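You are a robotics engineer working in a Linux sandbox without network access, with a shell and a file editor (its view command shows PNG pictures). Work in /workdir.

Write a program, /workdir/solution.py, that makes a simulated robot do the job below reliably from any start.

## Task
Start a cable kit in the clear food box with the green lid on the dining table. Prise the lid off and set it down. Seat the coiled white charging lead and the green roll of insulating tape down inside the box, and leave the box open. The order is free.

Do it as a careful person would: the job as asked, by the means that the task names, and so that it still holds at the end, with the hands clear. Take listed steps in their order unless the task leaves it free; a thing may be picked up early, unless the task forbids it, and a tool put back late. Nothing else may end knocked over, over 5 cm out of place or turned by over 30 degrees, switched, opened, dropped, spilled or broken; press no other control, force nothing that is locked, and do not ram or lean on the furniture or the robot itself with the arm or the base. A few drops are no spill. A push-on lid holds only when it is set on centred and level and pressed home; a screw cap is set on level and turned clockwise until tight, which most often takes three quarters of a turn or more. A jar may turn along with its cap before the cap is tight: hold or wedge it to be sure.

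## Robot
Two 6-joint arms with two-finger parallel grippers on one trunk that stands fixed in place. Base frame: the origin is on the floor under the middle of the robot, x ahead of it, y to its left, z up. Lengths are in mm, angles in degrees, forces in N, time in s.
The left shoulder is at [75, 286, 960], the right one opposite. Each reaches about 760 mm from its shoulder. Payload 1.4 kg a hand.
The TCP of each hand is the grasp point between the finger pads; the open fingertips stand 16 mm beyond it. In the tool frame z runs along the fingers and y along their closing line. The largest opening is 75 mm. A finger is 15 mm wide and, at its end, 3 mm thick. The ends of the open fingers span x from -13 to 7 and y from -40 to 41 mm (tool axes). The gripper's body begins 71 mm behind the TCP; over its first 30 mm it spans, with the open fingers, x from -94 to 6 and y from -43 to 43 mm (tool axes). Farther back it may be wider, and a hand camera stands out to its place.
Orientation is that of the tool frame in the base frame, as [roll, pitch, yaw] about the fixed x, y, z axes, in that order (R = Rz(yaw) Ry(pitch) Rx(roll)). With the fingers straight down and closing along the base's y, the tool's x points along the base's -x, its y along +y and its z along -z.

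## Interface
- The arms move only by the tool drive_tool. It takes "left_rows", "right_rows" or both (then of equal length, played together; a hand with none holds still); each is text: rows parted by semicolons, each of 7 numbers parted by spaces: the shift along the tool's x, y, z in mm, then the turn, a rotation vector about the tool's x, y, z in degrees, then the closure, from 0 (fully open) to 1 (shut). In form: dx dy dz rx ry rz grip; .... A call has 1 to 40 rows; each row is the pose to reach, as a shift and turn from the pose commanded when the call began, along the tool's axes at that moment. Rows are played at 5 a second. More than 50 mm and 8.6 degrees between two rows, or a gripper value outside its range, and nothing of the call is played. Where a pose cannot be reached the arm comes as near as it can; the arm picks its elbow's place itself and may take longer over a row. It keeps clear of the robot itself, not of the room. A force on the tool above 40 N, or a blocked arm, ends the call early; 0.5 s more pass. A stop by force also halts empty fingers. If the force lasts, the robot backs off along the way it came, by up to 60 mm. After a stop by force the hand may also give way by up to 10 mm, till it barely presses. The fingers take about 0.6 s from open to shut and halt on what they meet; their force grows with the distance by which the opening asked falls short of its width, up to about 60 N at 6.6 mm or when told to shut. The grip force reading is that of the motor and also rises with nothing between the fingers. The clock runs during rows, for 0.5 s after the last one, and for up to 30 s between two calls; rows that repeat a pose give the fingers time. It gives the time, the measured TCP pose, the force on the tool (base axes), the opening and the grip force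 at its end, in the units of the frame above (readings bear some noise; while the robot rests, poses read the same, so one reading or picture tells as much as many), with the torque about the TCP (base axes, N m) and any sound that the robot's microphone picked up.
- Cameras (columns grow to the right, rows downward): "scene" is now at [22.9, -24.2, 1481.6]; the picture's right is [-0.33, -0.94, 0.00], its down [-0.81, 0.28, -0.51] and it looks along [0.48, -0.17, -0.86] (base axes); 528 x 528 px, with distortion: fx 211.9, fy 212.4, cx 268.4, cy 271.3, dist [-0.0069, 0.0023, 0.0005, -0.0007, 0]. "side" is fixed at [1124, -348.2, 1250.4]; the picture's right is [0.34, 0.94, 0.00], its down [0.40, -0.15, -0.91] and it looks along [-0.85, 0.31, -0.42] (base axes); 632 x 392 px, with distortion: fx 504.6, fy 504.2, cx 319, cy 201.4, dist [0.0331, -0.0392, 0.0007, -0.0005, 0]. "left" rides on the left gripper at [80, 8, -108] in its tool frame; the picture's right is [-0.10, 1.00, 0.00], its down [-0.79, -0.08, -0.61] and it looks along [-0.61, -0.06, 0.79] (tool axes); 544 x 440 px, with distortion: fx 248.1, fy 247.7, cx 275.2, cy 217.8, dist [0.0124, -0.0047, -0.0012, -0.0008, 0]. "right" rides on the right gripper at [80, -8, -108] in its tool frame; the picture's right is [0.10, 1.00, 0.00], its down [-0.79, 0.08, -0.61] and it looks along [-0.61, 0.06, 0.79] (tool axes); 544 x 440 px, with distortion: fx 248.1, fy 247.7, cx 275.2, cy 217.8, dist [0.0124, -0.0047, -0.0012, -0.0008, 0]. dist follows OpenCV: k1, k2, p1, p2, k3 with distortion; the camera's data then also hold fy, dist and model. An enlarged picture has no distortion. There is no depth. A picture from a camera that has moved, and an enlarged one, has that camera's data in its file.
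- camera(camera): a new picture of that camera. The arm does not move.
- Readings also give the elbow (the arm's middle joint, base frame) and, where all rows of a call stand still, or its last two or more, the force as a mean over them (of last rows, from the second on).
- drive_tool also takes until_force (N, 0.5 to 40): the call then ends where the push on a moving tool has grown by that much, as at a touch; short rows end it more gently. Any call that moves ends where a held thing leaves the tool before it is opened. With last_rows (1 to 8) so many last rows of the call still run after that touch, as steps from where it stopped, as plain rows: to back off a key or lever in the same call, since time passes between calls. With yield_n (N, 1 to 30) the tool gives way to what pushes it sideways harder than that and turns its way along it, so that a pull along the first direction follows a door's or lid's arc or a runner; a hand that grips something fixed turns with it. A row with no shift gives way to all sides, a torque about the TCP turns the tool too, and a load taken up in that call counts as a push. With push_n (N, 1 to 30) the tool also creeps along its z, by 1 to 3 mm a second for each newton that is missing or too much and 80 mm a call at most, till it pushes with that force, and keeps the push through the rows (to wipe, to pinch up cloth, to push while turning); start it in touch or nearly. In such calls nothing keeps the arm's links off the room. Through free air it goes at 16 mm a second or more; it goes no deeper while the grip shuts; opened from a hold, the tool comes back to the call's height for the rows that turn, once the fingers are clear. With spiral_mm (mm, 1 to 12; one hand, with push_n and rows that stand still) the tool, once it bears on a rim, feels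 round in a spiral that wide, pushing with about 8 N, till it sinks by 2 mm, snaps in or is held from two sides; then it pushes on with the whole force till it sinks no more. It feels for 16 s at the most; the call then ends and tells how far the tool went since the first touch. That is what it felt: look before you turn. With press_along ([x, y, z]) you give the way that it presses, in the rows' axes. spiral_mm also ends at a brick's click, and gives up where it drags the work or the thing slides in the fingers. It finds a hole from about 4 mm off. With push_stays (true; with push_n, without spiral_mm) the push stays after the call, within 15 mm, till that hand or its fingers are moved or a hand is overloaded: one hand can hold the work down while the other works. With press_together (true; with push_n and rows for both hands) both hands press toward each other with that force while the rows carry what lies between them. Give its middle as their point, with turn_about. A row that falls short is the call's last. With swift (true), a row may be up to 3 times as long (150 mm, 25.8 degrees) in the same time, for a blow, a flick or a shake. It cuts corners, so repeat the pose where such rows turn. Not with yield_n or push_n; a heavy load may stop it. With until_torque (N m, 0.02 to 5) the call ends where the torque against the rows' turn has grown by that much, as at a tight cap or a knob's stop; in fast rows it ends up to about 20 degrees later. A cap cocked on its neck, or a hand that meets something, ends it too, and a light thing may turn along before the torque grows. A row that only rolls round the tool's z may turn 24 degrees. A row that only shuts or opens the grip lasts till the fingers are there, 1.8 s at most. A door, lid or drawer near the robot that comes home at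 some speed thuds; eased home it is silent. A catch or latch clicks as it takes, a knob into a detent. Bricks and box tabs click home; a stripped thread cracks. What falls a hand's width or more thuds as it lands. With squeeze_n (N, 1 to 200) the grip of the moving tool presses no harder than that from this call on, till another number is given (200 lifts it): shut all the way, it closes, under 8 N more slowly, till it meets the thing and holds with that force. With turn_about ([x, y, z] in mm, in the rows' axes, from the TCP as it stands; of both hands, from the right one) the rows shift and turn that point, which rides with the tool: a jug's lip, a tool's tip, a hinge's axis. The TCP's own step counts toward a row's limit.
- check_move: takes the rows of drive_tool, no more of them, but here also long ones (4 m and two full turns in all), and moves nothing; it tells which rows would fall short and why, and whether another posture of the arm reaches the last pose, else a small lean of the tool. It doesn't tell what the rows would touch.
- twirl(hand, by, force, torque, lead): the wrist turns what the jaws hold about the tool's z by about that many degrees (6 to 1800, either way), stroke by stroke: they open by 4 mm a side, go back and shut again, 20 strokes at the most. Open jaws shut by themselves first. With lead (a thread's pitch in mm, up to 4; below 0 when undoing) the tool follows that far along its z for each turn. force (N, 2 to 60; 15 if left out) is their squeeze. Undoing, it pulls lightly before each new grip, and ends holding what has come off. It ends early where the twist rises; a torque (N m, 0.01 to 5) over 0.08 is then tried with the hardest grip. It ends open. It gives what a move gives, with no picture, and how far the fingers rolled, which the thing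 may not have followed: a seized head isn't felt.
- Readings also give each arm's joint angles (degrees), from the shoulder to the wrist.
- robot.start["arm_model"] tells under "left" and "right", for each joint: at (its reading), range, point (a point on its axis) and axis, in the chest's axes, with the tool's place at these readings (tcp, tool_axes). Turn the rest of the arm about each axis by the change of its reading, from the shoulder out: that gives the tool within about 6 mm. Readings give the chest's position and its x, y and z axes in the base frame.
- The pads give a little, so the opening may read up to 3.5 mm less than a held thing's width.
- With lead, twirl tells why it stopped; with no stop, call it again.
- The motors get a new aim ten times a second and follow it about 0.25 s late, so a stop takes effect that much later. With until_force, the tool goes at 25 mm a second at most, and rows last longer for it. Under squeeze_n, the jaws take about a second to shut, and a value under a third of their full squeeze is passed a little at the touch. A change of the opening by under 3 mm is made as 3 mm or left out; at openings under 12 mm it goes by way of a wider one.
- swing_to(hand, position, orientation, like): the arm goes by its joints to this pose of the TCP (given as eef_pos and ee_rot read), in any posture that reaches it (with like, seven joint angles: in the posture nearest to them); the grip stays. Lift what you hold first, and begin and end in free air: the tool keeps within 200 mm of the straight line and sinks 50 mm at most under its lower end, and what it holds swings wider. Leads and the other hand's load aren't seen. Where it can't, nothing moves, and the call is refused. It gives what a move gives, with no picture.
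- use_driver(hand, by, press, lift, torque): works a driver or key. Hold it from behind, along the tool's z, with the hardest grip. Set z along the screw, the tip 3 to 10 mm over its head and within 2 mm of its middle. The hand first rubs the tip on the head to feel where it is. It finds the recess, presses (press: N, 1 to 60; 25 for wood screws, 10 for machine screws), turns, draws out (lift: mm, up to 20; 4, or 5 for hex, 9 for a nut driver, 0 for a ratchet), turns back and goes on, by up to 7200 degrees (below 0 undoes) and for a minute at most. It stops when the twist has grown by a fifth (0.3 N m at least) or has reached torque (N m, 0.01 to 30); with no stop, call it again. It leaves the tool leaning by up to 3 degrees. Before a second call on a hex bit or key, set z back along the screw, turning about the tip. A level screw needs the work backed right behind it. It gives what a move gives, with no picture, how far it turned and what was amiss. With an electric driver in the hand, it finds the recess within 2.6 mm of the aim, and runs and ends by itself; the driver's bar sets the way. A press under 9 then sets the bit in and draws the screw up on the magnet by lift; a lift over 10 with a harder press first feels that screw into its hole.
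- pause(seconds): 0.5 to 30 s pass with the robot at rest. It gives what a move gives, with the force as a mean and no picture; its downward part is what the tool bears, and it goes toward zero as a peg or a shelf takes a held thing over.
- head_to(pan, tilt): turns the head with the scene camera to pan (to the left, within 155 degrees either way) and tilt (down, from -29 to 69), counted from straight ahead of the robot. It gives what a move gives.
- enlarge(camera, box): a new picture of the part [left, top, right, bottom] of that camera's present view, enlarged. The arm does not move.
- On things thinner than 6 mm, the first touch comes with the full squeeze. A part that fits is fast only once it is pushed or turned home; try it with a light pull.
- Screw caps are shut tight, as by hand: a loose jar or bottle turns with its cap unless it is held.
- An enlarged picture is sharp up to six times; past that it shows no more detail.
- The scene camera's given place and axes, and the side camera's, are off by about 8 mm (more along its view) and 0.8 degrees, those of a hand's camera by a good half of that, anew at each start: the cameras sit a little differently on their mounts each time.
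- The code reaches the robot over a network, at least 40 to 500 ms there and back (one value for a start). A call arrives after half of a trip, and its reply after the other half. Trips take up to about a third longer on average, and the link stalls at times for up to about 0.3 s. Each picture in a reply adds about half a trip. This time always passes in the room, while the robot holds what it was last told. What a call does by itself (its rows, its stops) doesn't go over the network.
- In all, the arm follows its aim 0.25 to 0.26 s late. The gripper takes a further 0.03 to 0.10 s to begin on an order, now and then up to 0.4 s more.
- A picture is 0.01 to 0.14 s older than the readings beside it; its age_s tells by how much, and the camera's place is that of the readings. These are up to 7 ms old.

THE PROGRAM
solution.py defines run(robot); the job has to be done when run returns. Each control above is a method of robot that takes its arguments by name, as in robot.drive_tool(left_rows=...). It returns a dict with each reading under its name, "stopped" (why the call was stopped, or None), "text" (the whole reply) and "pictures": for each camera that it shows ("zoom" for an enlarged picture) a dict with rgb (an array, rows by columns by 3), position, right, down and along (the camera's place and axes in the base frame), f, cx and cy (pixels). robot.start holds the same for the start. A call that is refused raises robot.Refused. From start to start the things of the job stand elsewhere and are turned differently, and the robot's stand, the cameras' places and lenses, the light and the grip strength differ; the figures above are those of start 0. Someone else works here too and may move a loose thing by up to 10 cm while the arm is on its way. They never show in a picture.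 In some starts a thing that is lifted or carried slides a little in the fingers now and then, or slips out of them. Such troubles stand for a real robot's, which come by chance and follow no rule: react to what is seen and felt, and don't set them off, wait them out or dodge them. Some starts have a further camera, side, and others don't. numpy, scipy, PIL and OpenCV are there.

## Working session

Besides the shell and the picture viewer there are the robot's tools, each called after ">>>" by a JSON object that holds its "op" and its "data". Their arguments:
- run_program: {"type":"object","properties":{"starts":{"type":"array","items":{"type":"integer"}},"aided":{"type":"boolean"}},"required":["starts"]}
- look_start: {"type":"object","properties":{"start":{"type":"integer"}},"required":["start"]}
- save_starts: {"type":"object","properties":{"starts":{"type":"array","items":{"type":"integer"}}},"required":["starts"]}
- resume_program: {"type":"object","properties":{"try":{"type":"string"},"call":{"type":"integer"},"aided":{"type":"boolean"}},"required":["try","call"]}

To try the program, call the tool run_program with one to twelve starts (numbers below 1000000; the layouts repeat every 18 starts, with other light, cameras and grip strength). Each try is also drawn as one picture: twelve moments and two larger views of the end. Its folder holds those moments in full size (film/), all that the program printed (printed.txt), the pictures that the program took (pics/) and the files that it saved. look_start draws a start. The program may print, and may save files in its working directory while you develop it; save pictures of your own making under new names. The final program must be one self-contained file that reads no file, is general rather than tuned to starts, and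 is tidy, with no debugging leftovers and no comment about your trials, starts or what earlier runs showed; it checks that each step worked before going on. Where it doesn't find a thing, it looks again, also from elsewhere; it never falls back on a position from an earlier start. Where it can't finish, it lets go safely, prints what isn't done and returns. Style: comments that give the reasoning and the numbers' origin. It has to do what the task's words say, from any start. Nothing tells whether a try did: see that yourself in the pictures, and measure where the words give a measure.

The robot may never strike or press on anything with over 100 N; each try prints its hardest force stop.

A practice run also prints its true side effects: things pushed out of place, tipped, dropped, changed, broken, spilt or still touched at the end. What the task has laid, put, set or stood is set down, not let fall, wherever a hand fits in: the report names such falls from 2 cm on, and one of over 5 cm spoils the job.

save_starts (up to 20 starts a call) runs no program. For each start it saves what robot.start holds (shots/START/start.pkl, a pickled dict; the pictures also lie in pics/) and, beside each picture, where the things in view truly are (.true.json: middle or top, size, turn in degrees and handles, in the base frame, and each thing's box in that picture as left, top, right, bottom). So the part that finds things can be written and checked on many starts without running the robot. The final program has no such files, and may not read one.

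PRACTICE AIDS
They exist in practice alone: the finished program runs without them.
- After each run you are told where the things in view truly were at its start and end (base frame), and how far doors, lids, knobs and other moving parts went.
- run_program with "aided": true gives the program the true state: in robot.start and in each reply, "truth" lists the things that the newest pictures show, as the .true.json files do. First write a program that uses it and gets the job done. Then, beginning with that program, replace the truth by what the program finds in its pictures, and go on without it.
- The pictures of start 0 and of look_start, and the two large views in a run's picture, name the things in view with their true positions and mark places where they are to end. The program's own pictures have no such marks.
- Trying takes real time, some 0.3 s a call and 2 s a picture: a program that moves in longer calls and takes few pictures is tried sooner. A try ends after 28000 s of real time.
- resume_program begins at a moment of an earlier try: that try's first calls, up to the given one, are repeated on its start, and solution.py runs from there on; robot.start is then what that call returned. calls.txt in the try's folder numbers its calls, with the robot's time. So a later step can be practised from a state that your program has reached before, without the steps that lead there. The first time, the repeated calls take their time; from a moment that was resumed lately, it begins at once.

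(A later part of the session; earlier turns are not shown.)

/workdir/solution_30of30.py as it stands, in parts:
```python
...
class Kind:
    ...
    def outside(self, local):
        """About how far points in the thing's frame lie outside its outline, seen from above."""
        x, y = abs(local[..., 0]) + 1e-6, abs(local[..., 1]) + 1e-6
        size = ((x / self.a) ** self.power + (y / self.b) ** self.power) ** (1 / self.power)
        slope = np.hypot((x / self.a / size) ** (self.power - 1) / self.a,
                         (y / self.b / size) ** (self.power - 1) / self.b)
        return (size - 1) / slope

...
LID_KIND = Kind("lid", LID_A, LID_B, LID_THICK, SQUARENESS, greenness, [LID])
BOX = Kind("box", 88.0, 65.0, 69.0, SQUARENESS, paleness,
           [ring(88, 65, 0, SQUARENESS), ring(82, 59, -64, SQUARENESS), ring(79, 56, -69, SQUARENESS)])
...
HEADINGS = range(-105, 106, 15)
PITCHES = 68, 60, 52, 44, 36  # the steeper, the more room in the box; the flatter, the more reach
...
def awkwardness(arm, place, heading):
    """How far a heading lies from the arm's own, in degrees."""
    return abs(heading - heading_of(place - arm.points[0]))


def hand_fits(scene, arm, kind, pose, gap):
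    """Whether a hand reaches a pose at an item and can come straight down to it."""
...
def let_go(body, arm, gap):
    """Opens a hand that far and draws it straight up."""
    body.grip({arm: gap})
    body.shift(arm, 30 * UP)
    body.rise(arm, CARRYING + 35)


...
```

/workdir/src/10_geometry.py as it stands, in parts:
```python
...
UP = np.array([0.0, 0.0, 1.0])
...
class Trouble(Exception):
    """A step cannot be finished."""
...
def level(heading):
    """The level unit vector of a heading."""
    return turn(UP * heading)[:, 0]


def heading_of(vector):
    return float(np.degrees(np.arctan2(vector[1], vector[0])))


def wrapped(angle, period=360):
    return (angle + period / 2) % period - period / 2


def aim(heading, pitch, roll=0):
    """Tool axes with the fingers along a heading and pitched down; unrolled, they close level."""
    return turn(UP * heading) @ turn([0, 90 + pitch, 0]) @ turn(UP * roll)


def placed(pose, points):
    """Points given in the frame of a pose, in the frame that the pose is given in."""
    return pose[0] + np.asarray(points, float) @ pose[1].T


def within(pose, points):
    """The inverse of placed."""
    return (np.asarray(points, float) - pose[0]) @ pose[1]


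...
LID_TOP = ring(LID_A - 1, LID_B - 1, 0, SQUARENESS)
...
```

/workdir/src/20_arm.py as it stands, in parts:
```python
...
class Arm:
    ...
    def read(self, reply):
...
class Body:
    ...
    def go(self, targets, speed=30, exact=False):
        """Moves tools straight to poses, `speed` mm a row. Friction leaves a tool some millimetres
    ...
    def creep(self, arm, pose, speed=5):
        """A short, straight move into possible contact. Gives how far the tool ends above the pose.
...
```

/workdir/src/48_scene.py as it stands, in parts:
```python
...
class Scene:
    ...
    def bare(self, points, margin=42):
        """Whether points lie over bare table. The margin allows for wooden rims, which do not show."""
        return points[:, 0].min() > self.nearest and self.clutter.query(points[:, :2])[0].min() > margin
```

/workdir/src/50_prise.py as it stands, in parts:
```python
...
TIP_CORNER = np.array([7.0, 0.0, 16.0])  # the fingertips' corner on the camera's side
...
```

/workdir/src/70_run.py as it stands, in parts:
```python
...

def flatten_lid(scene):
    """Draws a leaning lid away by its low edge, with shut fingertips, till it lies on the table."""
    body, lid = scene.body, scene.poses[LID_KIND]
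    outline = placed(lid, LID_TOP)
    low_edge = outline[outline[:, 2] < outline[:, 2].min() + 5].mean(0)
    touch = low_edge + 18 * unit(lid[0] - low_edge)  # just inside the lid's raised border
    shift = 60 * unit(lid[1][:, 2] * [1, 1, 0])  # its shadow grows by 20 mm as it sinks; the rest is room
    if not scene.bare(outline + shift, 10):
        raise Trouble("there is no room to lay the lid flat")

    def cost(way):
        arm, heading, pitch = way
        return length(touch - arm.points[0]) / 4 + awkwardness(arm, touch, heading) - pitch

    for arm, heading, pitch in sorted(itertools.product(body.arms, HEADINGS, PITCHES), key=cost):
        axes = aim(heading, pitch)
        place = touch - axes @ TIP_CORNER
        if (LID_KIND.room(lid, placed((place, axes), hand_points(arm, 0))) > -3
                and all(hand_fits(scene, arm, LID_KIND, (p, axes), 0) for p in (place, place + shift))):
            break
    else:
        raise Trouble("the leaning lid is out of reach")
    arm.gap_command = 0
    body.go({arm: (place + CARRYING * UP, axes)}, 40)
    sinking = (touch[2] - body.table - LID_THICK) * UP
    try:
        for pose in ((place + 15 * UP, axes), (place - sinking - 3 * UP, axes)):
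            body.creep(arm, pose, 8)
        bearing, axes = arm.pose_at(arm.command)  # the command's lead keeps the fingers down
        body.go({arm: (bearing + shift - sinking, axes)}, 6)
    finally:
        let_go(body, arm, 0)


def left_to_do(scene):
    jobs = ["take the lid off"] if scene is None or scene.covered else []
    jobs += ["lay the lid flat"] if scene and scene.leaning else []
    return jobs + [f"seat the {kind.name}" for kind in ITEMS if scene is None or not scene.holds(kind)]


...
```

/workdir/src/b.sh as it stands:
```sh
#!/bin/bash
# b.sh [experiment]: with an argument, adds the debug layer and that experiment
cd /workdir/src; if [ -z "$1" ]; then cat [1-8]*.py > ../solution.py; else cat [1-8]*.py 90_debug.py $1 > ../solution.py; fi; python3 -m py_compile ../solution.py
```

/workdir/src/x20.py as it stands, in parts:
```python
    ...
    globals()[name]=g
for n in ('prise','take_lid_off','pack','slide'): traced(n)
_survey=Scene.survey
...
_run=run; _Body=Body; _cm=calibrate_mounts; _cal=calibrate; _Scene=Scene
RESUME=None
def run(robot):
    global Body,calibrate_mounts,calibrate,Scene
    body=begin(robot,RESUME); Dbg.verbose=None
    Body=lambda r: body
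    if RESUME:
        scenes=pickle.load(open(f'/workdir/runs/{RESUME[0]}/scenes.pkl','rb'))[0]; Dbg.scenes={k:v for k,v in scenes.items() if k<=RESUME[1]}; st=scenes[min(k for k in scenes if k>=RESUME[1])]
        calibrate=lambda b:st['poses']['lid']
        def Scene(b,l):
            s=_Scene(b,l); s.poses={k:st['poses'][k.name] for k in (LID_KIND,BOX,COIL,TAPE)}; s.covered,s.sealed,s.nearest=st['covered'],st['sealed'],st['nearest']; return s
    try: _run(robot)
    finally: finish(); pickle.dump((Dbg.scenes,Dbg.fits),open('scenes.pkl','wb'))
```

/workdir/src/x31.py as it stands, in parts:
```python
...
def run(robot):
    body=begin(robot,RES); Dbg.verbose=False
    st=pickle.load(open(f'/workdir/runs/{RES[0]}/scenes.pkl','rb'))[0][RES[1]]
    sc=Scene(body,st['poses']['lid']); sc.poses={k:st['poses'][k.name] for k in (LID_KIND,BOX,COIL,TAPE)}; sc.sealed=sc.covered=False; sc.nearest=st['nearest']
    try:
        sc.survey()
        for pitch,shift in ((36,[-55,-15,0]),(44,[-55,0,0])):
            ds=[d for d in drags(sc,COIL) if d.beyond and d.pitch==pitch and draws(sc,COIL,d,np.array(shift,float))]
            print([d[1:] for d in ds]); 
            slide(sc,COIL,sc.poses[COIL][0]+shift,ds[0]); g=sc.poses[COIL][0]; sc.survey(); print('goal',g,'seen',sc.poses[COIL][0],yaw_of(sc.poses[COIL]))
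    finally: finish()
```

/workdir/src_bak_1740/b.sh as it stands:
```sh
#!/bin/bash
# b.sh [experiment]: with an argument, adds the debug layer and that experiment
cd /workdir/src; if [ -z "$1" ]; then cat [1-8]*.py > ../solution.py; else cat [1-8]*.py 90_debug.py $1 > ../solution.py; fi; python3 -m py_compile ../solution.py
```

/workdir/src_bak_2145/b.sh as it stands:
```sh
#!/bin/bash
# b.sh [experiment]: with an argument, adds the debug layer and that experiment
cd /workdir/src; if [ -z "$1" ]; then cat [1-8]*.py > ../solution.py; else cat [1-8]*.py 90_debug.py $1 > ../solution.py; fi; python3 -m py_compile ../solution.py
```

```bash
cd /workdir; cat src/20_arm.py; sed -n 1,335p src/60_items.py
```

```text
# ---------------------------------------------------------------- arms

# The joints' springs in N m per radian, from how far the tool yields to a known push.
JOINT_SPRING = np.array([80, 80, 80, 10, 10, 10.0])
JOINT_MARGIN = 3.0  # targets keep this far from the joints' ends, which leaves room for corrections
LEAST_BEND = 28.0  # of the elbow: a straighter arm swings about, and its force reading runs wild
STICKING = 12.0  # friction holds a stretched arm up to this far off its command; that is under 2 N
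MM_PER_DEGREE = 0.5  # where a pose is not fully in reach, the tool's turn gives way before its place


class Arm:
    """One arm. Its joints truly stand at their readings plus `offset`, which calibration finds."""

    def __init__(self, start, side):
        model = start["arm_model"][side]
        chest = np.array(start["chest position"], float), np.array(start["chest axes"], float).T
        self.side, self.sign = side, 1 if side == "left" else -1
        self.real = [i for i, axis in enumerate(model["axis"]) if length(axis) > 0.5]
        self.zero = np.array(model["at"], float)[self.real]
        self.low, self.high = np.array(model["range"], float)[self.real].T
        self.usable = self.low + JOINT_MARGIN, self.high - JOINT_MARGIN
        self.usable[0][2] = LEAST_BEND
        self.points = placed(chest, model["point"])[self.real]
        self.axes = np.array([unit(chest[1] @ model["axis"][i]) for i in self.real])
        self.tool = placed(chest, model["tcp"]), chest[1] @ Rotation.from_matrix(
            np.array(model["tool_axes"], float).T).as_matrix()
        self.offset = np.zeros(6)
        self.mount = np.zeros(3)  # the hand camera's true place less its given one, in tool axes
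        self.read(start)
        self.command, self.gap_command = self.q.copy(), self.gap

    def read(self, reply):
        side = self.side
        self.reading = (np.array(reply[side + "_eef_pos"], float),
                        Rotation.from_euler("xyz", reply[side + "_ee_rot"], degrees=True).as_matrix())
        self.gap = reply[side + "_finger_gap"]
        # The pose is given more finely than the angles, so the angles are taken from it.
        angles = np.array(reply[side + "_joint angles"], float)[self.real]
        self.q = self.solve(self.reading, angles, np.zeros(6), self.low - 5, self.high + 5)[0]

    def forward(self, q):
        """The tool's pose at these angles, and its shift and turn per radian of each joint."""
        R, shift, points, axes = np.eye(3), np.zeros(3), [], []
        for point, axis, angle in zip(self.points, self.axes, q - self.zero):
            points.append(R @ point + shift)
            axes.append(R @ axis)
            step = turn(axis * angle)
            shift, R = shift + R @ (point - step @ point), R @ step
        pose = chain((shift, R), self.tool)
        return pose, np.r_[np.cross(axes, pose[0] - np.array(points)).T, np.transpose(axes)]

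    def solve(self, pose, q, offset, low, high):
        """Damped Newton steps to the angles that come nearest to a pose; gives them and the miss."""
        q = np.clip(q, low, high)
        for _ in range(40):
            (p, R), J = self.forward(q + offset)
            error = np.r_[pose[0] - p, turn_of(pose[1] @ R.T) * MM_PER_DEGREE]
            J = np.r_[np.radians(J[:3]), J[3:] * MM_PER_DEGREE]
            free = np.ones(6)
            for _ in range(2):  # the second pass leaves out the joints that press on their ends
                A = J * free
                step = np.linalg.solve(A.T @ A + 0.01 * np.eye(6), A.T @ error)
                free = free * ~(((q <= low) & (step < 0)) | ((q >= high) & (step > 0)))
            if abs(step).max() < 0.005:
                break
            q = np.clip(q + step * min(1, 20 / abs(step).max()), low, high)
        return q, length(error)

    def nearest(self, pose, near):
        """The usable readings at which the tool truly comes nearest to a pose, and the miss."""
        low, high = self.usable
        q, miss = self.solve(pose, near, self.offset, low, high)
        # With the wrist also bent aside and rolled, the fourth joint stalls before its end.
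        most = high[3] - abs(q[4] - 90) * np.sin(np.radians(q[5])) ** 2 / 5
        if q[3] > most:
            return self.solve(pose, q, self.offset, low, np.r_[high[:3], most, high[4:]])
        return q, miss

    def angles(self, pose, near=None):
        return self.nearest(pose, self.q if near is None else near)[0]

    def reaches(self, pose):
        return self.nearest(pose, self.zero)[1] < 0.5

    def pose_at(self, q):
        return self.forward(q + self.offset)[0]

    @property
    def pose(self):
        return self.pose_at(self.q)

    def line(self, pose, speed, start):
        """Angles along the straight way from the angles `start` to a pose, one set for each row."""
        p, R = self.pose_at(start)
        shift, spin = pose[0] - p, turn_of(pose[1] @ R.T)
        count = int(max(length(shift) / speed, length(spin) / min(7, speed / 3))) + 1
        path = [start]
        for part in np.arange(1, count + 1) / count:
            path.append(self.angles((p + shift * part, turn(spin * part) @ R), path[-1]))
        return path

    def pressing(self, pose, force, point):
        """The command at which the springs hold the tool at a pose while its point pushes so."""
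        q = self.angles(pose)
        (_, R), J = self.forward(q + self.offset)
        torque = (J[:3].T @ force + J[3:].T @ np.cross(R @ point, force)) / 1000
        return q + np.degrees(torque / JOINT_SPRING)

    def row(self, q, origin):
        p, R = self.forward(q)[0]
        return np.r_[within(origin, p), turn_of(origin[1].T @ R)]

    def rows(self, path):
        """The rows of drive_tool for angles along a way."""
        origin = self.forward(self.command)[0]
        grip = float(np.clip(1 - self.gap_command / WIDEST, 0, 1))
        return "; ".join(" ".join(f"{v:.3f}" for v in [*self.row(q, origin), grip]) for q in path)

    def row_sized(self, a, b):
        """Whether the step between two sets of angles is within a row's 50 mm and 8.6 degrees."""
        step = self.row(b, self.forward(a)[0])
        return length(step[:3]) < 47 and length(step[3:]) < 8.2


def resampled(path, count):
    """That many evenly spread steps along a way, without its beginning."""
    path = np.array(path)
    at = np.arange(1, count + 1) * (len(path) - 1) / count
    return np.array([np.interp(at, np.arange(len(path)), column) for column in path.T]).T


class Body:
    """Both arms and the cameras, in the terms of the calibrated room."""

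    def __init__(self, robot):
        self.robot = robot
        self.left, self.right = self.arms = [Arm(robot.start, side) for side in ("left", "right")]
        self.head_error = np.zeros(6)  # the scene camera's true shift and turn from its given pose
        self.table = USUAL_TABLE
        self.sounds = ""

    def other(self, arm):
        return self.right if arm is self.left else self.left

    def call(self, name, **arguments):
        try:
            reply = getattr(self.robot, name)(**arguments)
        except self.robot.Refused as refusal:
            raise Trouble(f"the robot refused a call ({refusal})") from refusal
        self.sounds += str(reply.get("heard") or "")
        if "left_eef_pos" in reply:
            for arm in self.arms:
                arm.read(reply)
        return reply

    def play(self, paths, hold=0, **options):
        """Drives arms along ways of angles, together. False if the robot stopped by itself."""
        paths = {arm: np.clip(path, arm.low + 0.5, arm.high - 0.5) for arm, path in paths.items()}
        count = max(len(path) for path in paths.values()) - 1
        while True:
            steps = {arm: resampled(path, count) for arm, path in paths.items()}
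            if all(arm.row_sized(a, b) for arm, path in steps.items()
                   for a, b in zip([paths[arm][0], *path], path)):
                break
            count += 1 + count // 4
        steps = {arm: np.r_[path, np.repeat(path[-1:], hold, 0)] for arm, path in steps.items()}
        for first in range(0, count + hold, 40):
            part = {arm: path[first:first + 40] for arm, path in steps.items()}
            reply = self.call("drive_tool", **options,
                              **{arm.side + "_rows": arm.rows(path) for arm, path in part.items()})
            for arm, path in part.items():
                arm.command = arm.q.copy() if reply["stopped"] else path[-1]
            if reply["stopped"]:
                return False
        return True

    def drive(self, paths, hold):
        if not self.play(paths, hold):
            raise Trouble("an arm was stopped on its way")

    def go(self, targets, speed=30, exact=False):
        """Moves tools straight to poses, `speed` mm a row. Friction leaves a tool some millimetres
        short; with `exact`, what is missing is added to the command, twice at the most."""
        paths = {arm: arm.line(pose, speed, arm.command) for arm, pose in targets.items()}
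        self.drive(paths, hold=3 if speed >= 15 else 1)  # a soft arm needs time to come to rest
        goals = {arm: arm.command.copy() for arm in targets}
        for _ in range(2 if exact else 0):
            off = {arm: q for arm, q in goals.items() if length(arm.pose_at(q)[0] - arm.pose[0]) > 1.5}
            if off:
                self.ease({arm: arm.command + q - arm.q for arm, q in off.items()})

    def ease(self, commands, rows=2):
        """Moves the commands to other angles, joint by joint."""
        self.drive({arm: np.linspace(arm.command, q, rows + 1) for arm, q in commands.items()}, hold=1)

    def creep(self, arm, pose, speed=5):
        """A short, straight move into possible contact. Gives how far the tool ends above the pose.
        What is missing is added in steps, till the command leads by more than friction explains."""
        lead, goal = np.clip(arm.command - arm.q, -0.7, 0.7), arm.angles(pose)
        self.drive({arm: [arm.command, *(arm.line(pose, speed, arm.q)[1:] + lead)]}, hold=1)
        for step in range(5):
            miss = arm.pose_at(goal)[0] - arm.pose[0]
            near = length(miss) < 2 or (step > 0 and miss[2] > -4 and length(miss[:2]) < 3)
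            if near or length(arm.pose_at(arm.command)[0] - arm.pose[0]) > 2 * STICKING:
                break
            self.ease({arm: arm.command + (goal - arm.q) * min(0.8, 8 / length(miss))})
        return arm.pose[0][2] - pose[0][2]

    def shift(self, arm, by):
        """Creeps by that much from where a tool is."""
        self.creep(arm, (arm.pose[0] + by, arm.pose[1]), 7)

    def rise(self, arm, height, speed=15):
        """Takes a tool straight up, till it is that high over the table."""
        self.go({arm: (np.r_[arm.pose[0][:2], self.table + height], arm.pose[1])}, speed)

    def grip(self, gaps, squeeze=200):
        """Sets the fingers' openings with the arms at rest."""
        for arm, gap in gaps.items():
            arm.gap_command = gap
        self.play({arm: [arm.command] * 2 for arm in gaps}, hold=2, squeeze_n=squeeze)

    def look(self, arm=None, box=None):
        """A new view from a hand's camera or, with no arm, the head's; with a box, enlarged."""
        name = arm.side if arm else "scene"
        if box is None:
            picture = self.call("camera", camera=name)["pictures"][name]
        else:
            picture = self.call("enlarge", camera=name, box=[int(v) for v in box])["pictures"]["zoom"]
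        return View(self, picture, arm)

    def look_closely(self, view, point, radius):
        """An enlarged view of that much around a point, from the camera that took a whole view."""
        height, width = view.rgb.shape[:2]
        # An enlargement is sharp up to six times.
        part = np.clip(2 * radius * view.focal / length(point - view.pose[0]) / height, 1 / 6, 1)
        half = np.array([width, height]) * part / 2
        middle = np.clip(view.pixels(point), half, [width, height] - half)
        return self.look(view.arm, [*(middle - half), *(middle + half)])


# ---------------------------------------------------------------- moving the items

# The lead is gripped from outside across its narrow side. The tape is gripped by its wall, with one
# finger in the hole: that keeps the hand slim enough for the corner that the lead leaves free.
OPENING = {COIL: WIDEST, TAPE: 34.0}
HELD_WIDTH = {COIL: 66.0, TAPE: 15.0}
ASIDE = {COIL: 0.0, TAPE: 22.0}  # from the middle between the fingers to the item's middle
HEADINGS = range(-105, 106, 15)
PITCHES = 68, 60, 52, 44, 36  # the steeper, the more room in the box; the flatter, the more reach
CARRYING = BOX.height + 22  # how far an item is lifted
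RAKING_GAP = 30.0  # two fingertips this far apart keep the lead from turning away
CLEAR = 7.0  # what calibration and friction leave over is about 4 mm

# A way to set an item into the box. It passes the rim at `entry`, well clear of the walls, and lower
# down moves over to `place`, snug at a wall: if it meets the wall, the light box just gives way.
Seat = collections.namedtuple("Seat", "worth arm entry place heading pitch aside")
# A way to slide an item: the fingers, at that opening, come down `beyond` its middle.
Drag = collections.namedtuple("Drag", "arm heading pitch gap beyond")


def grip_pose(kind, place, heading, pitch, aside, up=0):
    """The pose at an item with its top at a place, which has the fingertips 5 mm over the ground."""
    axes = aim(heading, pitch)
    return place + up * UP - axes @ [-4.5, aside, 25 - kind.height], axes


def awkwardness(arm, place, heading):
    """How far a heading lies from the arm's own, in degrees."""
    return abs(heading - heading_of(place - arm.points[0]))


def hand_fits(scene, arm, kind, pose, gap):
    """Whether a hand reaches a pose at an item and can come straight down to it."""
    points, box = placed(pose, hand_points(arm, gap)), scene.poses[BOX]
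    if scene.in_box(pose):
        room = min(room_inside(box, points), room_for(points, scene.others(kind, BOX)))
    else:
        room = room_for(points, scene.others(kind))
    return room > CLEAR and arm.reaches(pose) and arm.reaches((pose[0] + 30 * UP, pose[1]))


def gripping_headings(coil, slants=(0, 12, -12)):
    """The headings at which the open fingers straddle the lead, the squarest first."""
    headings = [wrapped(yaw_of(coil) + half) + slant for slant in slants for half in (0, 180)]
    return [heading for heading in headings if abs(heading) < 115]


def picking_heading(scene, arm, kind, pose, pitch, aside, toward):
    """The heading at which an item can be gripped and then turned to another heading, or None."""
    if kind is COIL:
        headings = gripping_headings(pose)
    else:
        headings = sorted(HEADINGS, key=lambda h: awkwardness(arm, pose[0], h) + abs(h - toward))
    return next((h for h in headings if abs(h - toward) < 160 and hand_fits(
        scene, arm, kind, grip_pose(kind, pose[0], h, pitch, aside), OPENING[kind])), None)


def entry_for(box, place, own, hand):
    """Where an item with the points `own` best passes the rim on its way to a place, together with
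    the points `hand`, and the room that it has there."""
    inward = -np.sign(within(box, place)) * list(itertools.product(range(0, 21, 4), (0, 4, 8, 12), [0]))
    entries = (place + inward @ box[1].T)[:, None]
    in_the_rim = (entries + own) * [1, 1, 0] + (box[0][2] - 15) * UP
    room = np.minimum(room_inside(box, in_the_rim), room_inside(box, entries + hand) + 4).clip(max=11)
    best = np.argmax(room - np.linalg.norm(inward, axis=1) / 10)
    return entries[best, 0], room[best]


def seats(scene, kind, under=None):
    """The seats for an item on the box's floor, or else on the item `under`, the best first. A seat
    is worth as much as it leaves room, between the items and for passing the rim."""
    box = scene.poses[BOX]
    other, = set(ITEMS) - {kind}
    beside = {thing: pose for thing, pose in scene.others(kind, BOX).items() if not scene.holds(thing)}
    top = kind.height + FLOOR - BOX.height + (under.height if under else 0)
    grid = placed(box, [(x, y, top) for x in range(-50, 51, 2) for y in range(-28, 29, 2)])
    corners = sorted(placed(box, list(itertools.product((-48, 48), (-24, 24), [top]))), key=lambda p: p[0])
    releasing_hand = hand_points(scene.body.left, HELD_WIDTH[kind] + 8)

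    def gaps(places, own):
        if under:
            return 12 - np.linalg.norm((places - scene.poses[under][0])[:, :2], axis=1)
        if scene.holds(other):
            return other.room(scene.poses[other], places[:, None] + own)
        # The item still to come goes into a near corner, where the arms reach down most steeply.
        return np.max([np.linalg.norm(places[:, None] + own - corner, axis=2).min(1) - other.b
                       for corner in corners[:2]], 0)

    ways = []
    for heading in HEADINGS:
        own = placed(lying(0, 0, 0, heading), kind.shape[::3])
        places = grid[(room_inside(box, grid[:, None] + own) > 0) & (gaps(grid, own) > 2)]
        for pitch, aside in itertools.product(PITCHES if len(places) else (), {ASIDE[kind], -ASIDE[kind]}):
            hand = placed(grip_pose(kind, 0, heading, pitch, aside), releasing_hand)
            hand = hand[hand[:, 2] + top < 5]  # what goes below the rim
            room = gaps(places, own)
            if scene.holds(other) and not under:
                room = np.minimum(room, gaps(places, hand[hand[:, 2] < 12]))
            room[room_inside(box, places[:, None] + hand) < 0] = 0
            place = places[room.argmax()]
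            if room.max() <= 2 or room_for(place + hand, beside) < CLEAR:
                continue
            entry, passing = entry_for(box, place, own, hand)
            for arm in scene.body.arms:
                worth = min(room.max(), 16) + passing + pitch / 8 - awkwardness(arm, place, heading) / 60
                if arm.reaches(grip_pose(kind, place, heading, pitch, aside)):
                    ways.append(Seat(worth, arm, entry, place, heading, pitch, aside))
    return sorted(ways, key=lambda seat: -seat.worth)


def packing_way(scene, kind, pose, ways, slack=8):
    """The best of the good seats that the item can be picked up for, with the heading and pitch of
    that. Pitches 8 degrees apart still do: the item's high edge then settles by a centimetre."""
    tried = set()
    choices = [(seat.worth - 3 * flatter, seat, seat.pitch - 8 * flatter)
               for seat in ways for flatter in (0, 1)]
    for worth, seat, pitch in sorted(choices, key=lambda choice: -choice[0]):
        key = seat.arm, pitch, seat.aside, seat.heading > 0
        if worth > ways[0].worth - slack and key not in tried:
            tried.add(key)
            heading = picking_heading(scene, seat.arm, kind, pose, pitch, seat.aside, seat.heading)
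            if heading is not None:
                return seat, heading, pitch
    return None


def close_in(scene, arm, kind, heading, pitch, aside):
    """Brings a hand to just over an item, by its own camera. Gives the item's pose."""
    body, pose = scene.body, scene.poses[kind]
    body.go({arm: grip_pose(kind, pose[0], heading, pitch, aside, CARRYING + 25)}, 40)
    # The camera of the flattest hand has to stay higher, to see the hole in the item.
    heights = (70, kind.height + 12, kind.height + 6) if pitch > min(PITCHES) else (62, 48)
    for up in heights:
        body.creep(arm, grip_pose(kind, pose[0], heading, pitch, aside, up), 12)
        seen = next(locate(body.look(arm), kind, pose[0], 20, [yaw_of(pose)]), [None])[0]
        if seen is None or length(seen[0] - pose[0]) > 18:
            raise Trouble(f"the {kind.name} is not where it was seen")
        pose = seen
    return pose


def has_hold(arm, kind):
    return abs(arm.gap - HELD_WIDTH[kind]) < 7


def held_item(body, arm, kind, expected):
    """An item's pose in the hand, in which it may have slid. Where its outline does not stand out
    from what is behind it, the pose last seen is kept."""
    if not has_hold(arm, kind):
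        raise Trouble(f"the {kind.name} is not in the hand")
    pose, share = fit_edges(body.look(arm), kind, chain(arm.pose, expected), [3, 3, 3, 4, 4, 6])
    return (within(arm.pose, pose[0]), arm.pose[1].T @ pose[1]) if share > 0.65 else expected


def setting_pose(kind, held, axes, place, up):
    """The pose with these axes that has a held item that far over where its top is at a place."""
    points = placed(chain((np.zeros(3), axes), held), kind.shape)
    return place + up * UP - np.r_[points[:, :2].mean(0), points[:, 2].min() + kind.height], axes


def let_go(body, arm, gap):
    """Opens a hand that far and draws it straight up."""
    body.grip({arm: gap})
    body.shift(arm, 30 * UP)
    body.rise(arm, CARRYING + 35)


def lower_into_box(scene, kind, seat, held):
    body, arm, axes = scene.body, seat.arm, aim(seat.heading, seat.pitch)
    ground = seat.place[2] - kind.height - body.table
    body.go({arm: setting_pose(kind, held, axes, seat.entry, CARRYING - ground)}, 20)
    held = held_item(body, arm, kind, held)
    scene.confirm_box()
    for place, height in ((seat.entry, BOX.height + 8), (seat.entry, 45), (seat.place, 36)):
        if body.creep(arm, setting_pose(kind, held, axes, place, height - ground), 8) > 14:
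            raise Trouble(f"the {kind.name} does not pass the box's rim")
        if not has_hold(arm, kind):
            raise Trouble(f"the {kind.name} is not in the hand")
    # An item that comes to rest on the other one stays 2 cm short. It is then tried a little farther.
    for farther in (0, 7):
        place = seat.place + farther * level(heading_of(seat.place - scene.poses[BOX][0]))
        if farther:
            body.creep(arm, setting_pose(kind, held, axes, place, 36 - ground))
        if body.creep(arm, setting_pose(kind, held, axes, place, -2), 4) < 14:
            return
    raise NoSeat(f"the {kind.name} does not go down into its seat")


def pick(scene, arm, kind, heading, pitch, aside):
    """Shuts a hand on an item. Gives the item's pose in the room and in the hand."""
    body = scene.body
    arm.gap_command = OPENING[kind]
    pose = close_in(scene, arm, kind, heading, pitch, aside)
    over, grip = (grip_pose(kind, pose[0], heading, pitch, aside, up) for up in (kind.height + 2, 0))
    body.creep(arm, over)
    if body.creep(arm, grip) > 7:
        raise Trouble(f"a finger came down on the {kind.name}")
    held = within(arm.pose, pose[0]), arm.pose[1].T @ pose[1]
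    body.grip({arm: 0}, 40)  # firm for things this light, and gentle on the lead
    return pose, held


def pack(scene, kind, seat, heading, pitch):
    """Picks an item up at that heading and pitch, and sets it into the box."""
    body, arm = scene.body, seat.arm
    pose, held = pick(scene, arm, kind, heading, pitch, seat.aside)
    lifted, high = (grip_pose(kind, pose[0], heading, pitch, seat.aside, up) for up in (25, CARRYING))
    try:
        if has_hold(arm, kind):
            body.go({arm: lifted}, 8)
        held = held_item(body, arm, kind, held)
        body.go({arm: high}, 15)
        lower_into_box(scene, kind, seat, held)
        scene.poses[kind] = lying(*seat.place, seat.heading)
    except Trouble:
        if has_hold(arm, kind):  # back to where it lay, which is known to be free
            body.rise(arm, CARRYING + kind.height)
            body.go({arm: high}, 20)
            for up in (20, -2):
                body.creep(arm, setting_pose(kind, held, high[1], pose[0], up), 8)
        raise
    finally:
        let_go(body, arm, HELD_WIDTH[kind] + 9)


def sliding_pose(kind, place, drag, up=0):
    return grip_pose(kind, place + drag.beyond * level(drag.heading), drag.heading, drag.pitch, 0, up)


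def drag_fits(scene, kind, drag, place):
    return hand_fits(scene, drag.arm, kind, sliding_pose(kind, place, drag), drag.gap)


def drags(scene, kind):
    """The ways in which an item can be drawn away from where it lies, the best first. Shut fingers
    catch in the tape's hole. The lead is gripped; where it lies too close to something for that, the
    pads' ends drag it, which takes steep fingers; and from the edge of reach it is raked in."""
    pose, arms = scene.poses[kind], scene.body.arms
    ways = list(itertools.product(arms, HEADINGS, PITCHES if kind is TAPE else PITCHES[:2], [0], [0]))
    if kind is COIL:
        straddling = gripping_headings(pose, slants=(0, 10, -10, 20, -20))
        ways += itertools.product(arms, straddling, PITCHES, [WIDEST], [0])
        for arm, heading, pitch in itertools.product(arms, range(-30, 31, 15), PITCHES[2:]):
            # The slanting fingers pass 5 mm behind the lead's upper edge.
            far_side = (kind.shape @ pose[1].T @ level(heading)).max()
            beyond = far_side + (kind.height - 5) / np.tan(np.radians(pitch)) + 5
            if scene.bare(placed(lying(*pose[0], heading), [[beyond, 0, 0]]), 25):
                ways.append((arm, heading, pitch, RAKING_GAP, beyond))

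    def cost(drag):
        stretch = length(pose[0] - drag.arm.points[0]) / 4 + awkwardness(drag.arm, pose[0], drag.heading)
        slant = abs(wrapped(drag.heading - yaw_of(pose), 180))
        return stretch + abs(drag.pitch - 64) + (2 * slant - 75 if drag.gap == WIDEST else drag.beyond)

    ways = [drag for drag in map(Drag._make, ways) if drag_fits(scene, kind, drag, pose[0])]
    return sorted(ways, key=cost)


def draws(scene, kind, drag, shift):
    """Whether an item can be drawn by that much in that way. A rake pulls straight back only."""
    if drag.beyond and unit(shift) @ level(drag.heading) > -0.95:
        return False
    places = scene.poses[kind][0] + np.outer([1, 2 / 3, 1 / 3], shift)
    return all(drag_fits(scene, kind, drag, place) for place in places)


def slide(scene, kind, goal, drag):
    """Draws an item over the table to a place."""
    body, arm, gripping = scene.body, drag.arm, drag.gap == WIDEST
    arm.gap_command = drag.gap
    if gripping:
        start = pick(scene, arm, kind, drag.heading, drag.pitch, 0)[0][0]
    else:
        start = close_in(scene, arm, kind, drag.heading, drag.pitch, 0)[0]
        for up in (kind.height + 6, 0) if drag.beyond else (kind.height - 13,):
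            body.creep(arm, sliding_pose(kind, start, drag, up))
    shift = (goal - start) * [1, 1, 0]
    bearing, axes = arm.pose_at(arm.command)  # the command's lead keeps the fingers down
    try:
        body.go({arm: (bearing + shift, axes)}, 8)
        if gripping:
            body.creep(arm, sliding_pose(kind, start + shift, drag, -2))
        scene.poses[kind] = goal, scene.poses[kind][1]
    finally:
        let_go(body, arm, drag.gap)


def move_aside(scene, kind, suits):
    """Slides an item over the table to the nearest pose that suits."""
    ways = drags(scene, kind)
    if not ways:
        raise Trouble(f"the {kind.name} is out of reach")
    start, axes = scene.poses[kind]
    others, outline = scene.others(kind), kind.shape[::4] @ axes.T
    least = min(room_for(start + outline, others) - 1, 12)
    for shift in sorted(itertools.product(range(-240, 241, 20), repeat=2), key=length)[1:]:
        # It is drawn 15 mm farther than it has to, as it lags behind the fingers.
        enough, goal = (start + np.r_[shift, 0] * (1 + more / length(shift)) for more in (0, 15))
        if (room_for(goal + outline, others) > 20 and scene.bare(goal + outline)
                and room_for(np.linspace(start, goal, 12)[:, None] + outline, others) > least):
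            drag = next((drag for drag in ways if draws(scene, kind, drag, goal - start)), None)
            if drag and suits((enough, axes)) and suits((goal, axes)):
                return slide(scene, kind, goal, drag)
    raise Trouble(f"there is no room to move the {kind.name}")


def work_on_item(scene, kind, tries):
    """The next step toward having an item in the box."""
    other, = set(ITEMS) - {kind}
    ways = seats(scene, kind)
    if scene.holds(other) and (not ways or tries[kind] >= 2):
        # The first item lies in the way. It is seated anew, and failing that the second goes on top.
        again = not tries["reseat"] and packing_way(scene, other, scene.poses[other], seats(scene, other))
        if again:
            tries["reseat"], tries[kind] = 1, 0
            return pack(scene, other, *again)
        ways = seats(scene, kind, other)
    if not ways:
        raise Trouble(f"no hand reaches into the box with the {kind.name}")
    # A way that has failed more than once gives place to others.
    ways = sorted((seat._replace(worth=seat.worth - 4 * max(tries[kind, seat.arm, seat.heading] - 1, 0))
                   for seat in ways), key=lambda seat: -seat.worth)
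    slack = 8 + 3 * tries[kind, "slide"]  # where sliding the item has not helped, a poorer seat will do
    plan = packing_way(scene, kind, scene.poses[kind], ways, slack)
    if not plan:
        tries[kind, "slide"] += 1
        return move_aside(scene, kind, lambda pose: packing_way(scene, kind, pose, ways, slack))
    tries[kind, plan[0].arm, plan[0].heading] += 1
    try:
        pack(scene, kind, *plan)
    except NoSeat:
        tries[kind] += 1
        raise
```

```bash
cd /workdir/src; python3 - <<'E'
s=open('x20.py').read()
s=s.replace("RESUME=None","RESUME=('074_start4',82)").replace("st=scenes[min(k for k in scenes if k>=RESUME[1])]","st=scenes[max(k for k in scenes if k<=RESUME[1])]").replace("'pack','slide')","'pack','slide','flatten_lid')").replace("Dbg.verbose=None","Dbg.verbose=False")
open('x44.py','w').write(s)
E
./b.sh x44.py
```

```text
(no output)
```

>>> {"op": "resume_program", "data": {"try": "074_start4", "call": 82, "aided": true}}

```text
start 4: the program ran to its end; ended at 428 s after 101 calls; force stops 0; side effects: none; picture: runs/085_start4/film.png
truly, at the start (base frame, mm): food box middle [530.0, 50.0, 795.0], turned 0.0 degrees; coiled charging lead middle [647.0, -231.0, 771.0], turned -40.0 degrees; insulating tape middle [500.0, 252.0, 769.0], turned -52.0 degrees; lid middle [530.0, 50.0, 828.0], turned 0.0 degrees
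truly, at the end (base frame, mm): food box middle [533.0, 45.0, 795.0], turned -1.0 degrees; coiled charging lead middle [647.0, -231.0, 771.0], turned -40.0 degrees; food box top [533.0, 45.0, 764.0], turned -1.0 degrees; insulating tape middle [500.0, 252.0, 769.0], turned -52.0 degrees; lid middle [539.0, -82.0, 800.0], turned 10.0 degrees
truly, parts that move: salt mill top turns from 0 (shut) to 360 (open) degrees: 0 at the start, 0 to 0 on the way, 0 at the end; pepper mill top turns from 0 (shut) to 360 (open) degrees: 0 at the start, 0 to 0 on the way, 0 at the end; wallet flap turns from 0 (shut) to 175 (open) degrees: -0 at the start, -0 to -0 on the way, -0 at the end
box [531, 44, 795] y-2 t0 | lid [543, -64, 801] y1 t33 | coil [647, -231, 771] y-40 t0 | tape [500, 252, 769] y-52 t0
[88] SEEN lid [550 -65 804] 1 box [535  46 833] -2 lead [ 650 -231  786] 50 tape [507 254 783] 0
>> [88] flatten_lid 
[93] r [ 555.1 -103.   798.6] F[4 1 8] g0   lid [543, -63, 801] y1 t32
[94] r [ 554.9 -103.1  798.2] F[-4 -1  7] g0   box [531, 45, 795] y-2 t0
[95] r [ 553.9 -144.3  776.3] F[4 6 3] g0   box [532, 45, 795] y-2 t0 | lid [538, -68, 801] y6 t31
<< [100] flatten_lid  
[107] SEEN lid [544 -69 805] 5 box [535  47 833] -2 lead [ 650 -231  786] 50 tape [507 254 783] -0
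>> [107] flatten_lid 
[111] r [ 547.6 -108.3  798.4] F[2 1 4] g0   lid [538, -68, 801] y6 t33
[112] r [ 547.5 -108.   797.9] F[-1 -1  5] g0   lid [539, -68, 801] y6 t33
[113] r [ 547.6 -108.2  797.4] F[2 1 9] g0   lid [539, -67, 801] y6 t33
[114] r [ 546.5 -152.2  776.3] F[3 4 3] g0   lid [545, -72, 801] y3 t32
<< [120] flatten_lid  
[127] SEEN lid [551 -73 805] 2 box [536  47 833] -1 lead [ 650 -231  786] 50 tape [507 254 783] -0
>> [127] flatten_lid 
[132] r [ 550.4 -113.9  796.3] F[4 1 8] g0   lid [546, -72, 800] y2 t32
[133] r [ 550.5 -113.9  795.7] F[ 0  0 10] g0   box [533, 45, 795] y-2 t0 | lid [546, -71, 800] y2 t32
[134] r [ 556.  -153.2  775.9] F[4 4 6] g0   box [533, 45, 795] y-1 t0 | lid [539, -82, 800] y10 t30
[136] r [ 551.7 -159.4  784.6] F[ 0  0 -3] g0   lid [539, -82, 800] y10 t29
<< [140] flatten_lid  
[147] SEEN lid [544 -83 806] 9 box [536  46 833] -1 lead [ 650 -231  786] 50 tape [507 254 783] 0
Trouble: there is no room to move the lead.
[153] SEEN lid [544 -83 806] 9 box [536  46 833] -1 lead [ 650 -231  786] 50 tape [507 254 783] 0
Trouble: there is no room to move the lead.
[159] SEEN lid [544 -83 806] 9 box [536  46 833] -1 lead [ 650 -231  786] 50 tape [507 254 783] -0
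Trouble: there is no room to move the lead.
[165] SEEN lid [544 -83 806] 9 box [536  46 833] -1 lead [ 650 -231  786] 50 tape [507 254 783] -0
Trouble: there is no room to move the lead.
[171] SEEN lid [545 -83 806] 9 box [536  46 833] -1 lead [ 650 -231  786] 50 tape [507 254 783] 0
Trouble: there is no room to move the lead.
[177] SEEN lid [544 -83 806] 9 box [536  46 833] -1 lead [ 650 -231  786] 50 tape [507 254 783] 0
Trouble: there is no room to move the lead.
[183] SEEN lid [544 -83 806] 9 box [536  46 833] -1 lead [ 650 -231  786] 50 tape [507 254 783] 0
Not done: lay the lid flat, seat the lead, seat the tape
```

View /workdir/runs/085_start4/film.png

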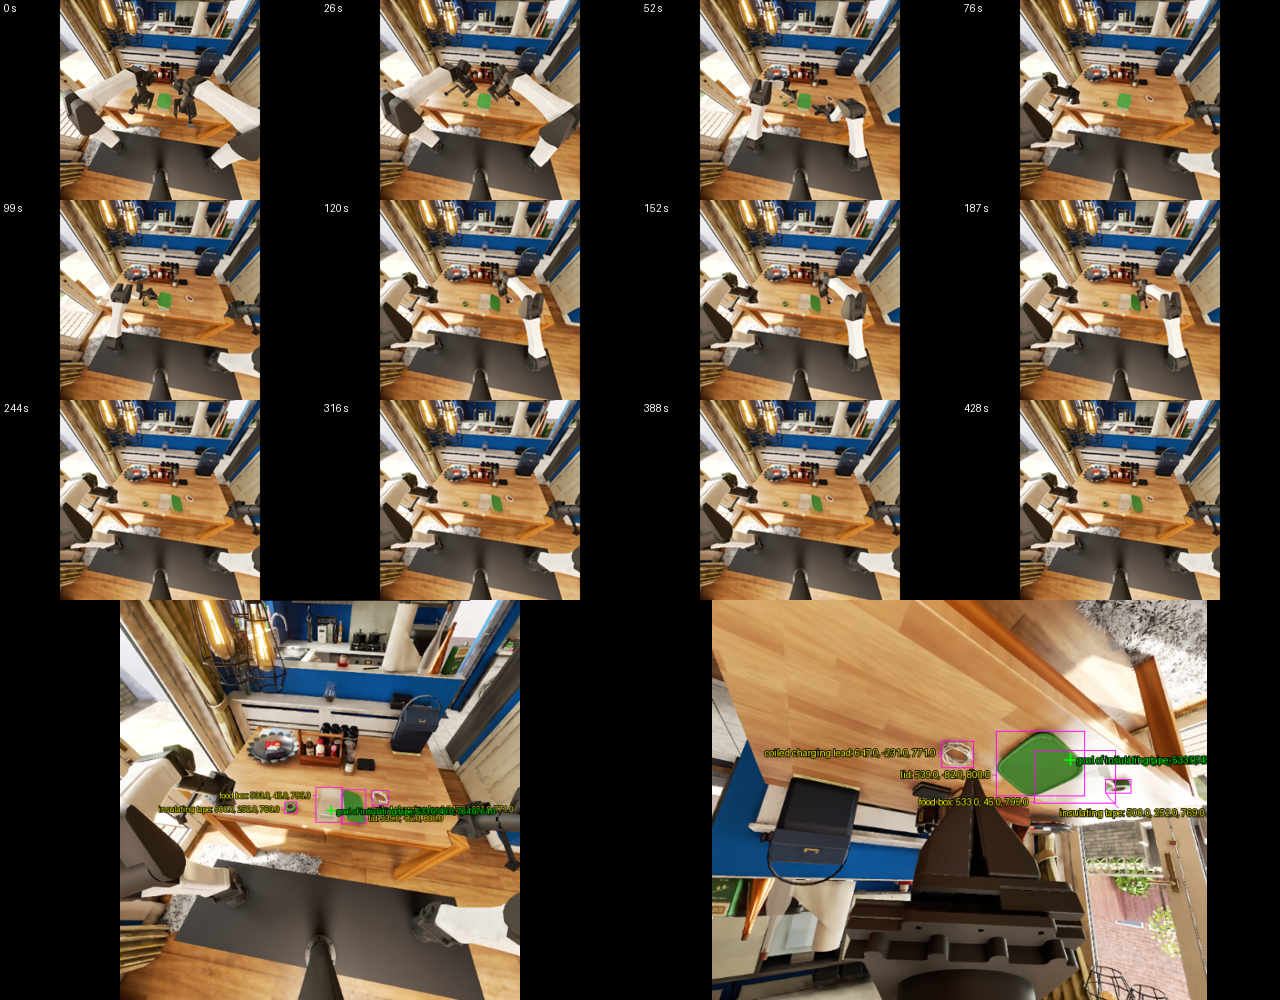

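```bash
cd /workdir/src; cat 10_geometry.py; cat 50_prise.py | head -40; python3 - <<'E'
s=open('70_run.py').read()
a=s.index('def flatten_lid'); b=s.index('def left_to_do')
new='''def flatten_lid(scene):
    """Pushes a leaning lid off the box by its high edge, with shut fingers that begin inside the box.
    They rise as they go, which lifts the lid's skirt over the rim."""
    body, lid, box = scene.body, scene.poses[LID_KIND], scene.poses[BOX]
    toward = heading_of(lid[0] - box[0])
    if not scene.bare(placed(lid, LID_TOP) + 45 * level(toward), 10):
        raise Trouble("there is no room to lay the lid flat")
    line = box[0] + np.outer(range(-40, 100, 2), level(toward))
    inside = -BOX.outside(within(box, line))
    start = line[np.argmax(np.minimum(inside, LID_KIND.outside(within(lid, line))) < 18)]
    rim = line[np.argmax(inside < 4)]
    # The lid's edge is 9 mm high, so the fingertips cross the rim at half of that.
    tips = start + 30 * UP, start - 8 * UP, rim + 4 * UP, rim + 4 * UP + 35 * level(toward)

    def cost(way):
        arm, heading, pitch = way
        return abs(wrapped(heading - toward)) + awkwardness(arm, rim, heading) + abs(pitch - 60)

    for arm, heading, pitch in sorted(itertools.product(body.arms, HEADINGS, PITCHES), key=cost):
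        poses = [(tip - aim(heading, pitch) @ TIP_CORNER, aim(heading, pitch)) for tip in tips]
        if all(map(arm.reaches, poses)) and hand_fits(scene, arm, LID_KIND, poses[1], 0):
            break
    else:
        raise Trouble("the leaning lid is out of reach")
    arm.gap_command = 0
    body.go({arm: poses[0]}, 40)
    try:
        for pose in poses[1:]:
            body.creep(arm, pose, 4)
    finally:
        let_go(body, arm, 0)


'''
open('70_run.py','w').write(s[:a]+new+s[b:])
E
./b.sh x44.py
```

```text
"""Opens the food box, lays its lid on the table and seats the coiled lead and the tape in the box.

Lengths are in mm, angles in degrees, forces in N. A pose is a pair (position, matrix of axes).
"""
import collections
import itertools

import cv2
import numpy as np
from scipy import ndimage
from scipy.optimize import least_squares
from scipy.spatial import ConvexHull, KDTree
from scipy.spatial.transform import Rotation

UP = np.array([0.0, 0.0, 1.0])
WIDEST = 75.0  # the largest opening of a hand


class Trouble(Exception):
    """A step cannot be finished."""


class Stuck(Trouble):
    """The lid does not leave the box."""


class NoSeat(Trouble):
    """An item finds too little room in the box."""


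# ---------------------------------------------------------------- geometry

def turn(vector):
    """The matrix of a rotation vector."""
    return cv2.Rodrigues(np.radians(np.asarray(vector, float)))[0]


def turn_of(matrix):
    """The rotation vector of a matrix."""
    return np.degrees(Rotation.from_matrix(matrix).as_rotvec())


def length(vector):
    return float(np.linalg.norm(vector))


def unit(vector):
    return np.asarray(vector, float) / length(vector)


def level(heading):
    """The level unit vector of a heading."""
    return turn(UP * heading)[:, 0]


def heading_of(vector):
    return float(np.degrees(np.arctan2(vector[1], vector[0])))


def wrapped(angle, period=360):
    return (angle + period / 2) % period - period / 2


def aim(heading, pitch, roll=0):
    """Tool axes with the fingers along a heading and pitched down; unrolled, they close level."""
    return turn(UP * heading) @ turn([0, 90 + pitch, 0]) @ turn(UP * roll)


def placed(pose, points):
    """Points given in the frame of a pose, in the frame that the pose is given in."""
    return pose[0] + np.asarray(points, float) @ pose[1].T


def within(pose, points):
    """The inverse of placed."""
    return (np.asarray(points, float) - pose[0]) @ pose[1]


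def chain(outer, inner):
    return placed(outer, inner[0]), outer[1] @ inner[1]


def lying(x, y, z, yaw):
    """The pose of a thing that lies level."""
    return np.array([x, y, z], float), turn(UP * yaw)


def yaw_of(pose):
    return heading_of(pose[1][:, 0])


def ring(a, b, z, power=2.0, count=72):
    """Points of the level curve |x/a|^power + |y/b|^power = 1."""
    angles = np.arange(count) * 2 * np.pi / count
    c, s = np.cos(angles), np.sin(angles)
    radius = (abs(c) ** power + abs(s) ** power) ** (-1 / power)
    return np.c_[a * radius * c, b * radius * s, np.full(count, float(z))]


# The things' shapes, measured in pictures. The lid's frame is at the middle of its top, x along it.
LID_A, LID_B, LID_THICK, SQUARENESS = 92.1, 67.6, 9.0, 4.9
LID_TOP = ring(LID_A - 1, LID_B - 1, 0, SQUARENESS)
LID = np.r_[LID_TOP, ring(LID_A, LID_B, -1, SQUARENESS), ring(LID_A, LID_B, -8.5, SQUARENESS)]
SHUT_HEIGHT = 73.0  # the top of the shut box over the table
USUAL_TABLE = 760.0  # a dining table's height: a first guess, which the calibration refines


# ---------------------------------------------------------------- prising the lid

# The box is too light to stay down when its lid is lifted, and too wide for a hand. So one hand,
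# the spreader, sets its lower fingertip on the wall and its upper one under the lid's skirt, and
# opens. The other hand backs the lid from the far side, which gives the lower tip its friction.
# They work near a corner: there the clamp strains the seal too, and the skirt lifts more easily.
SKIRT = 5.0  # how far the lid stands out over the wall
SPREAD_GAP = 10.0  # the opening at which the spreader comes in
TIP_CORNER = np.array([7.0, 0.0, 16.0])  # the fingertips' corner on the camera's side
# The spreader's heading into the wall and its pitch. The lower tip grips only while the fingers
# meet the wall at about 45 degrees; the flatter slant has the hand's rail just clear of the table.
SLANTS = (51, 19), (56, 25)
LEAD = 7.5  # the lower tip is nearer by this angle, a little over the wall's taper, so it alone bears
PLACE = -0.46  # the upper tip's place in half lengths of the side: there the corner's bend begins
BACKING_POINT = np.array([-20.0, 0.0, 1.0])  # on the fingers' slanted edges
BACKING_PITCH = 42.0  # sets these edges upright
# The clamp's force and the spreader's opening, step by step. An arm blocks from about 28 N on.
PRISING = [(4, 10), (8, 10)] + [(force, gap) for force in (12, 15, 19, 24) for gap in (10, 10, 17, 24)]


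def facing(lid):
    """The lid's frame, turned by quarters till its x points ahead, and its half sizes along x and y."""
    quarters = round(yaw_of(lid) / 90)
    a, b = (LID_B, LID_A) if quarters % 2 else (LID_A, LID_B)
    return (lid[0], lid[1] @ turn(UP * -90 * quarters)), a, b


def edge_frame(lid, sign, place):
    """The frame on the left (+1) or right edge of the lid's top, with its x along the edge."""
    frame, a, b = facing(lid)
    y, y_before = b * (1 - abs(np.array([place, place - 0.1])) ** SQUARENESS) ** (1 / SQUARENESS)
    return chain(frame, lying(place * a, sign * y, 0, heading_of([0.1 * a, sign * (y - y_before)])))


def spreader_axes(sign, heading, pitch):
    """Tool axes at the left (+1) or right wall, rolled so that the lower tip leads."""
    z = aim(-heading * sign, pitch)[:, 2]
    inward = np.array([0, -sign, 0.0])
    across = inward - z * (z @ inward)
    along_wall = unit(np.cross(z, across))
```

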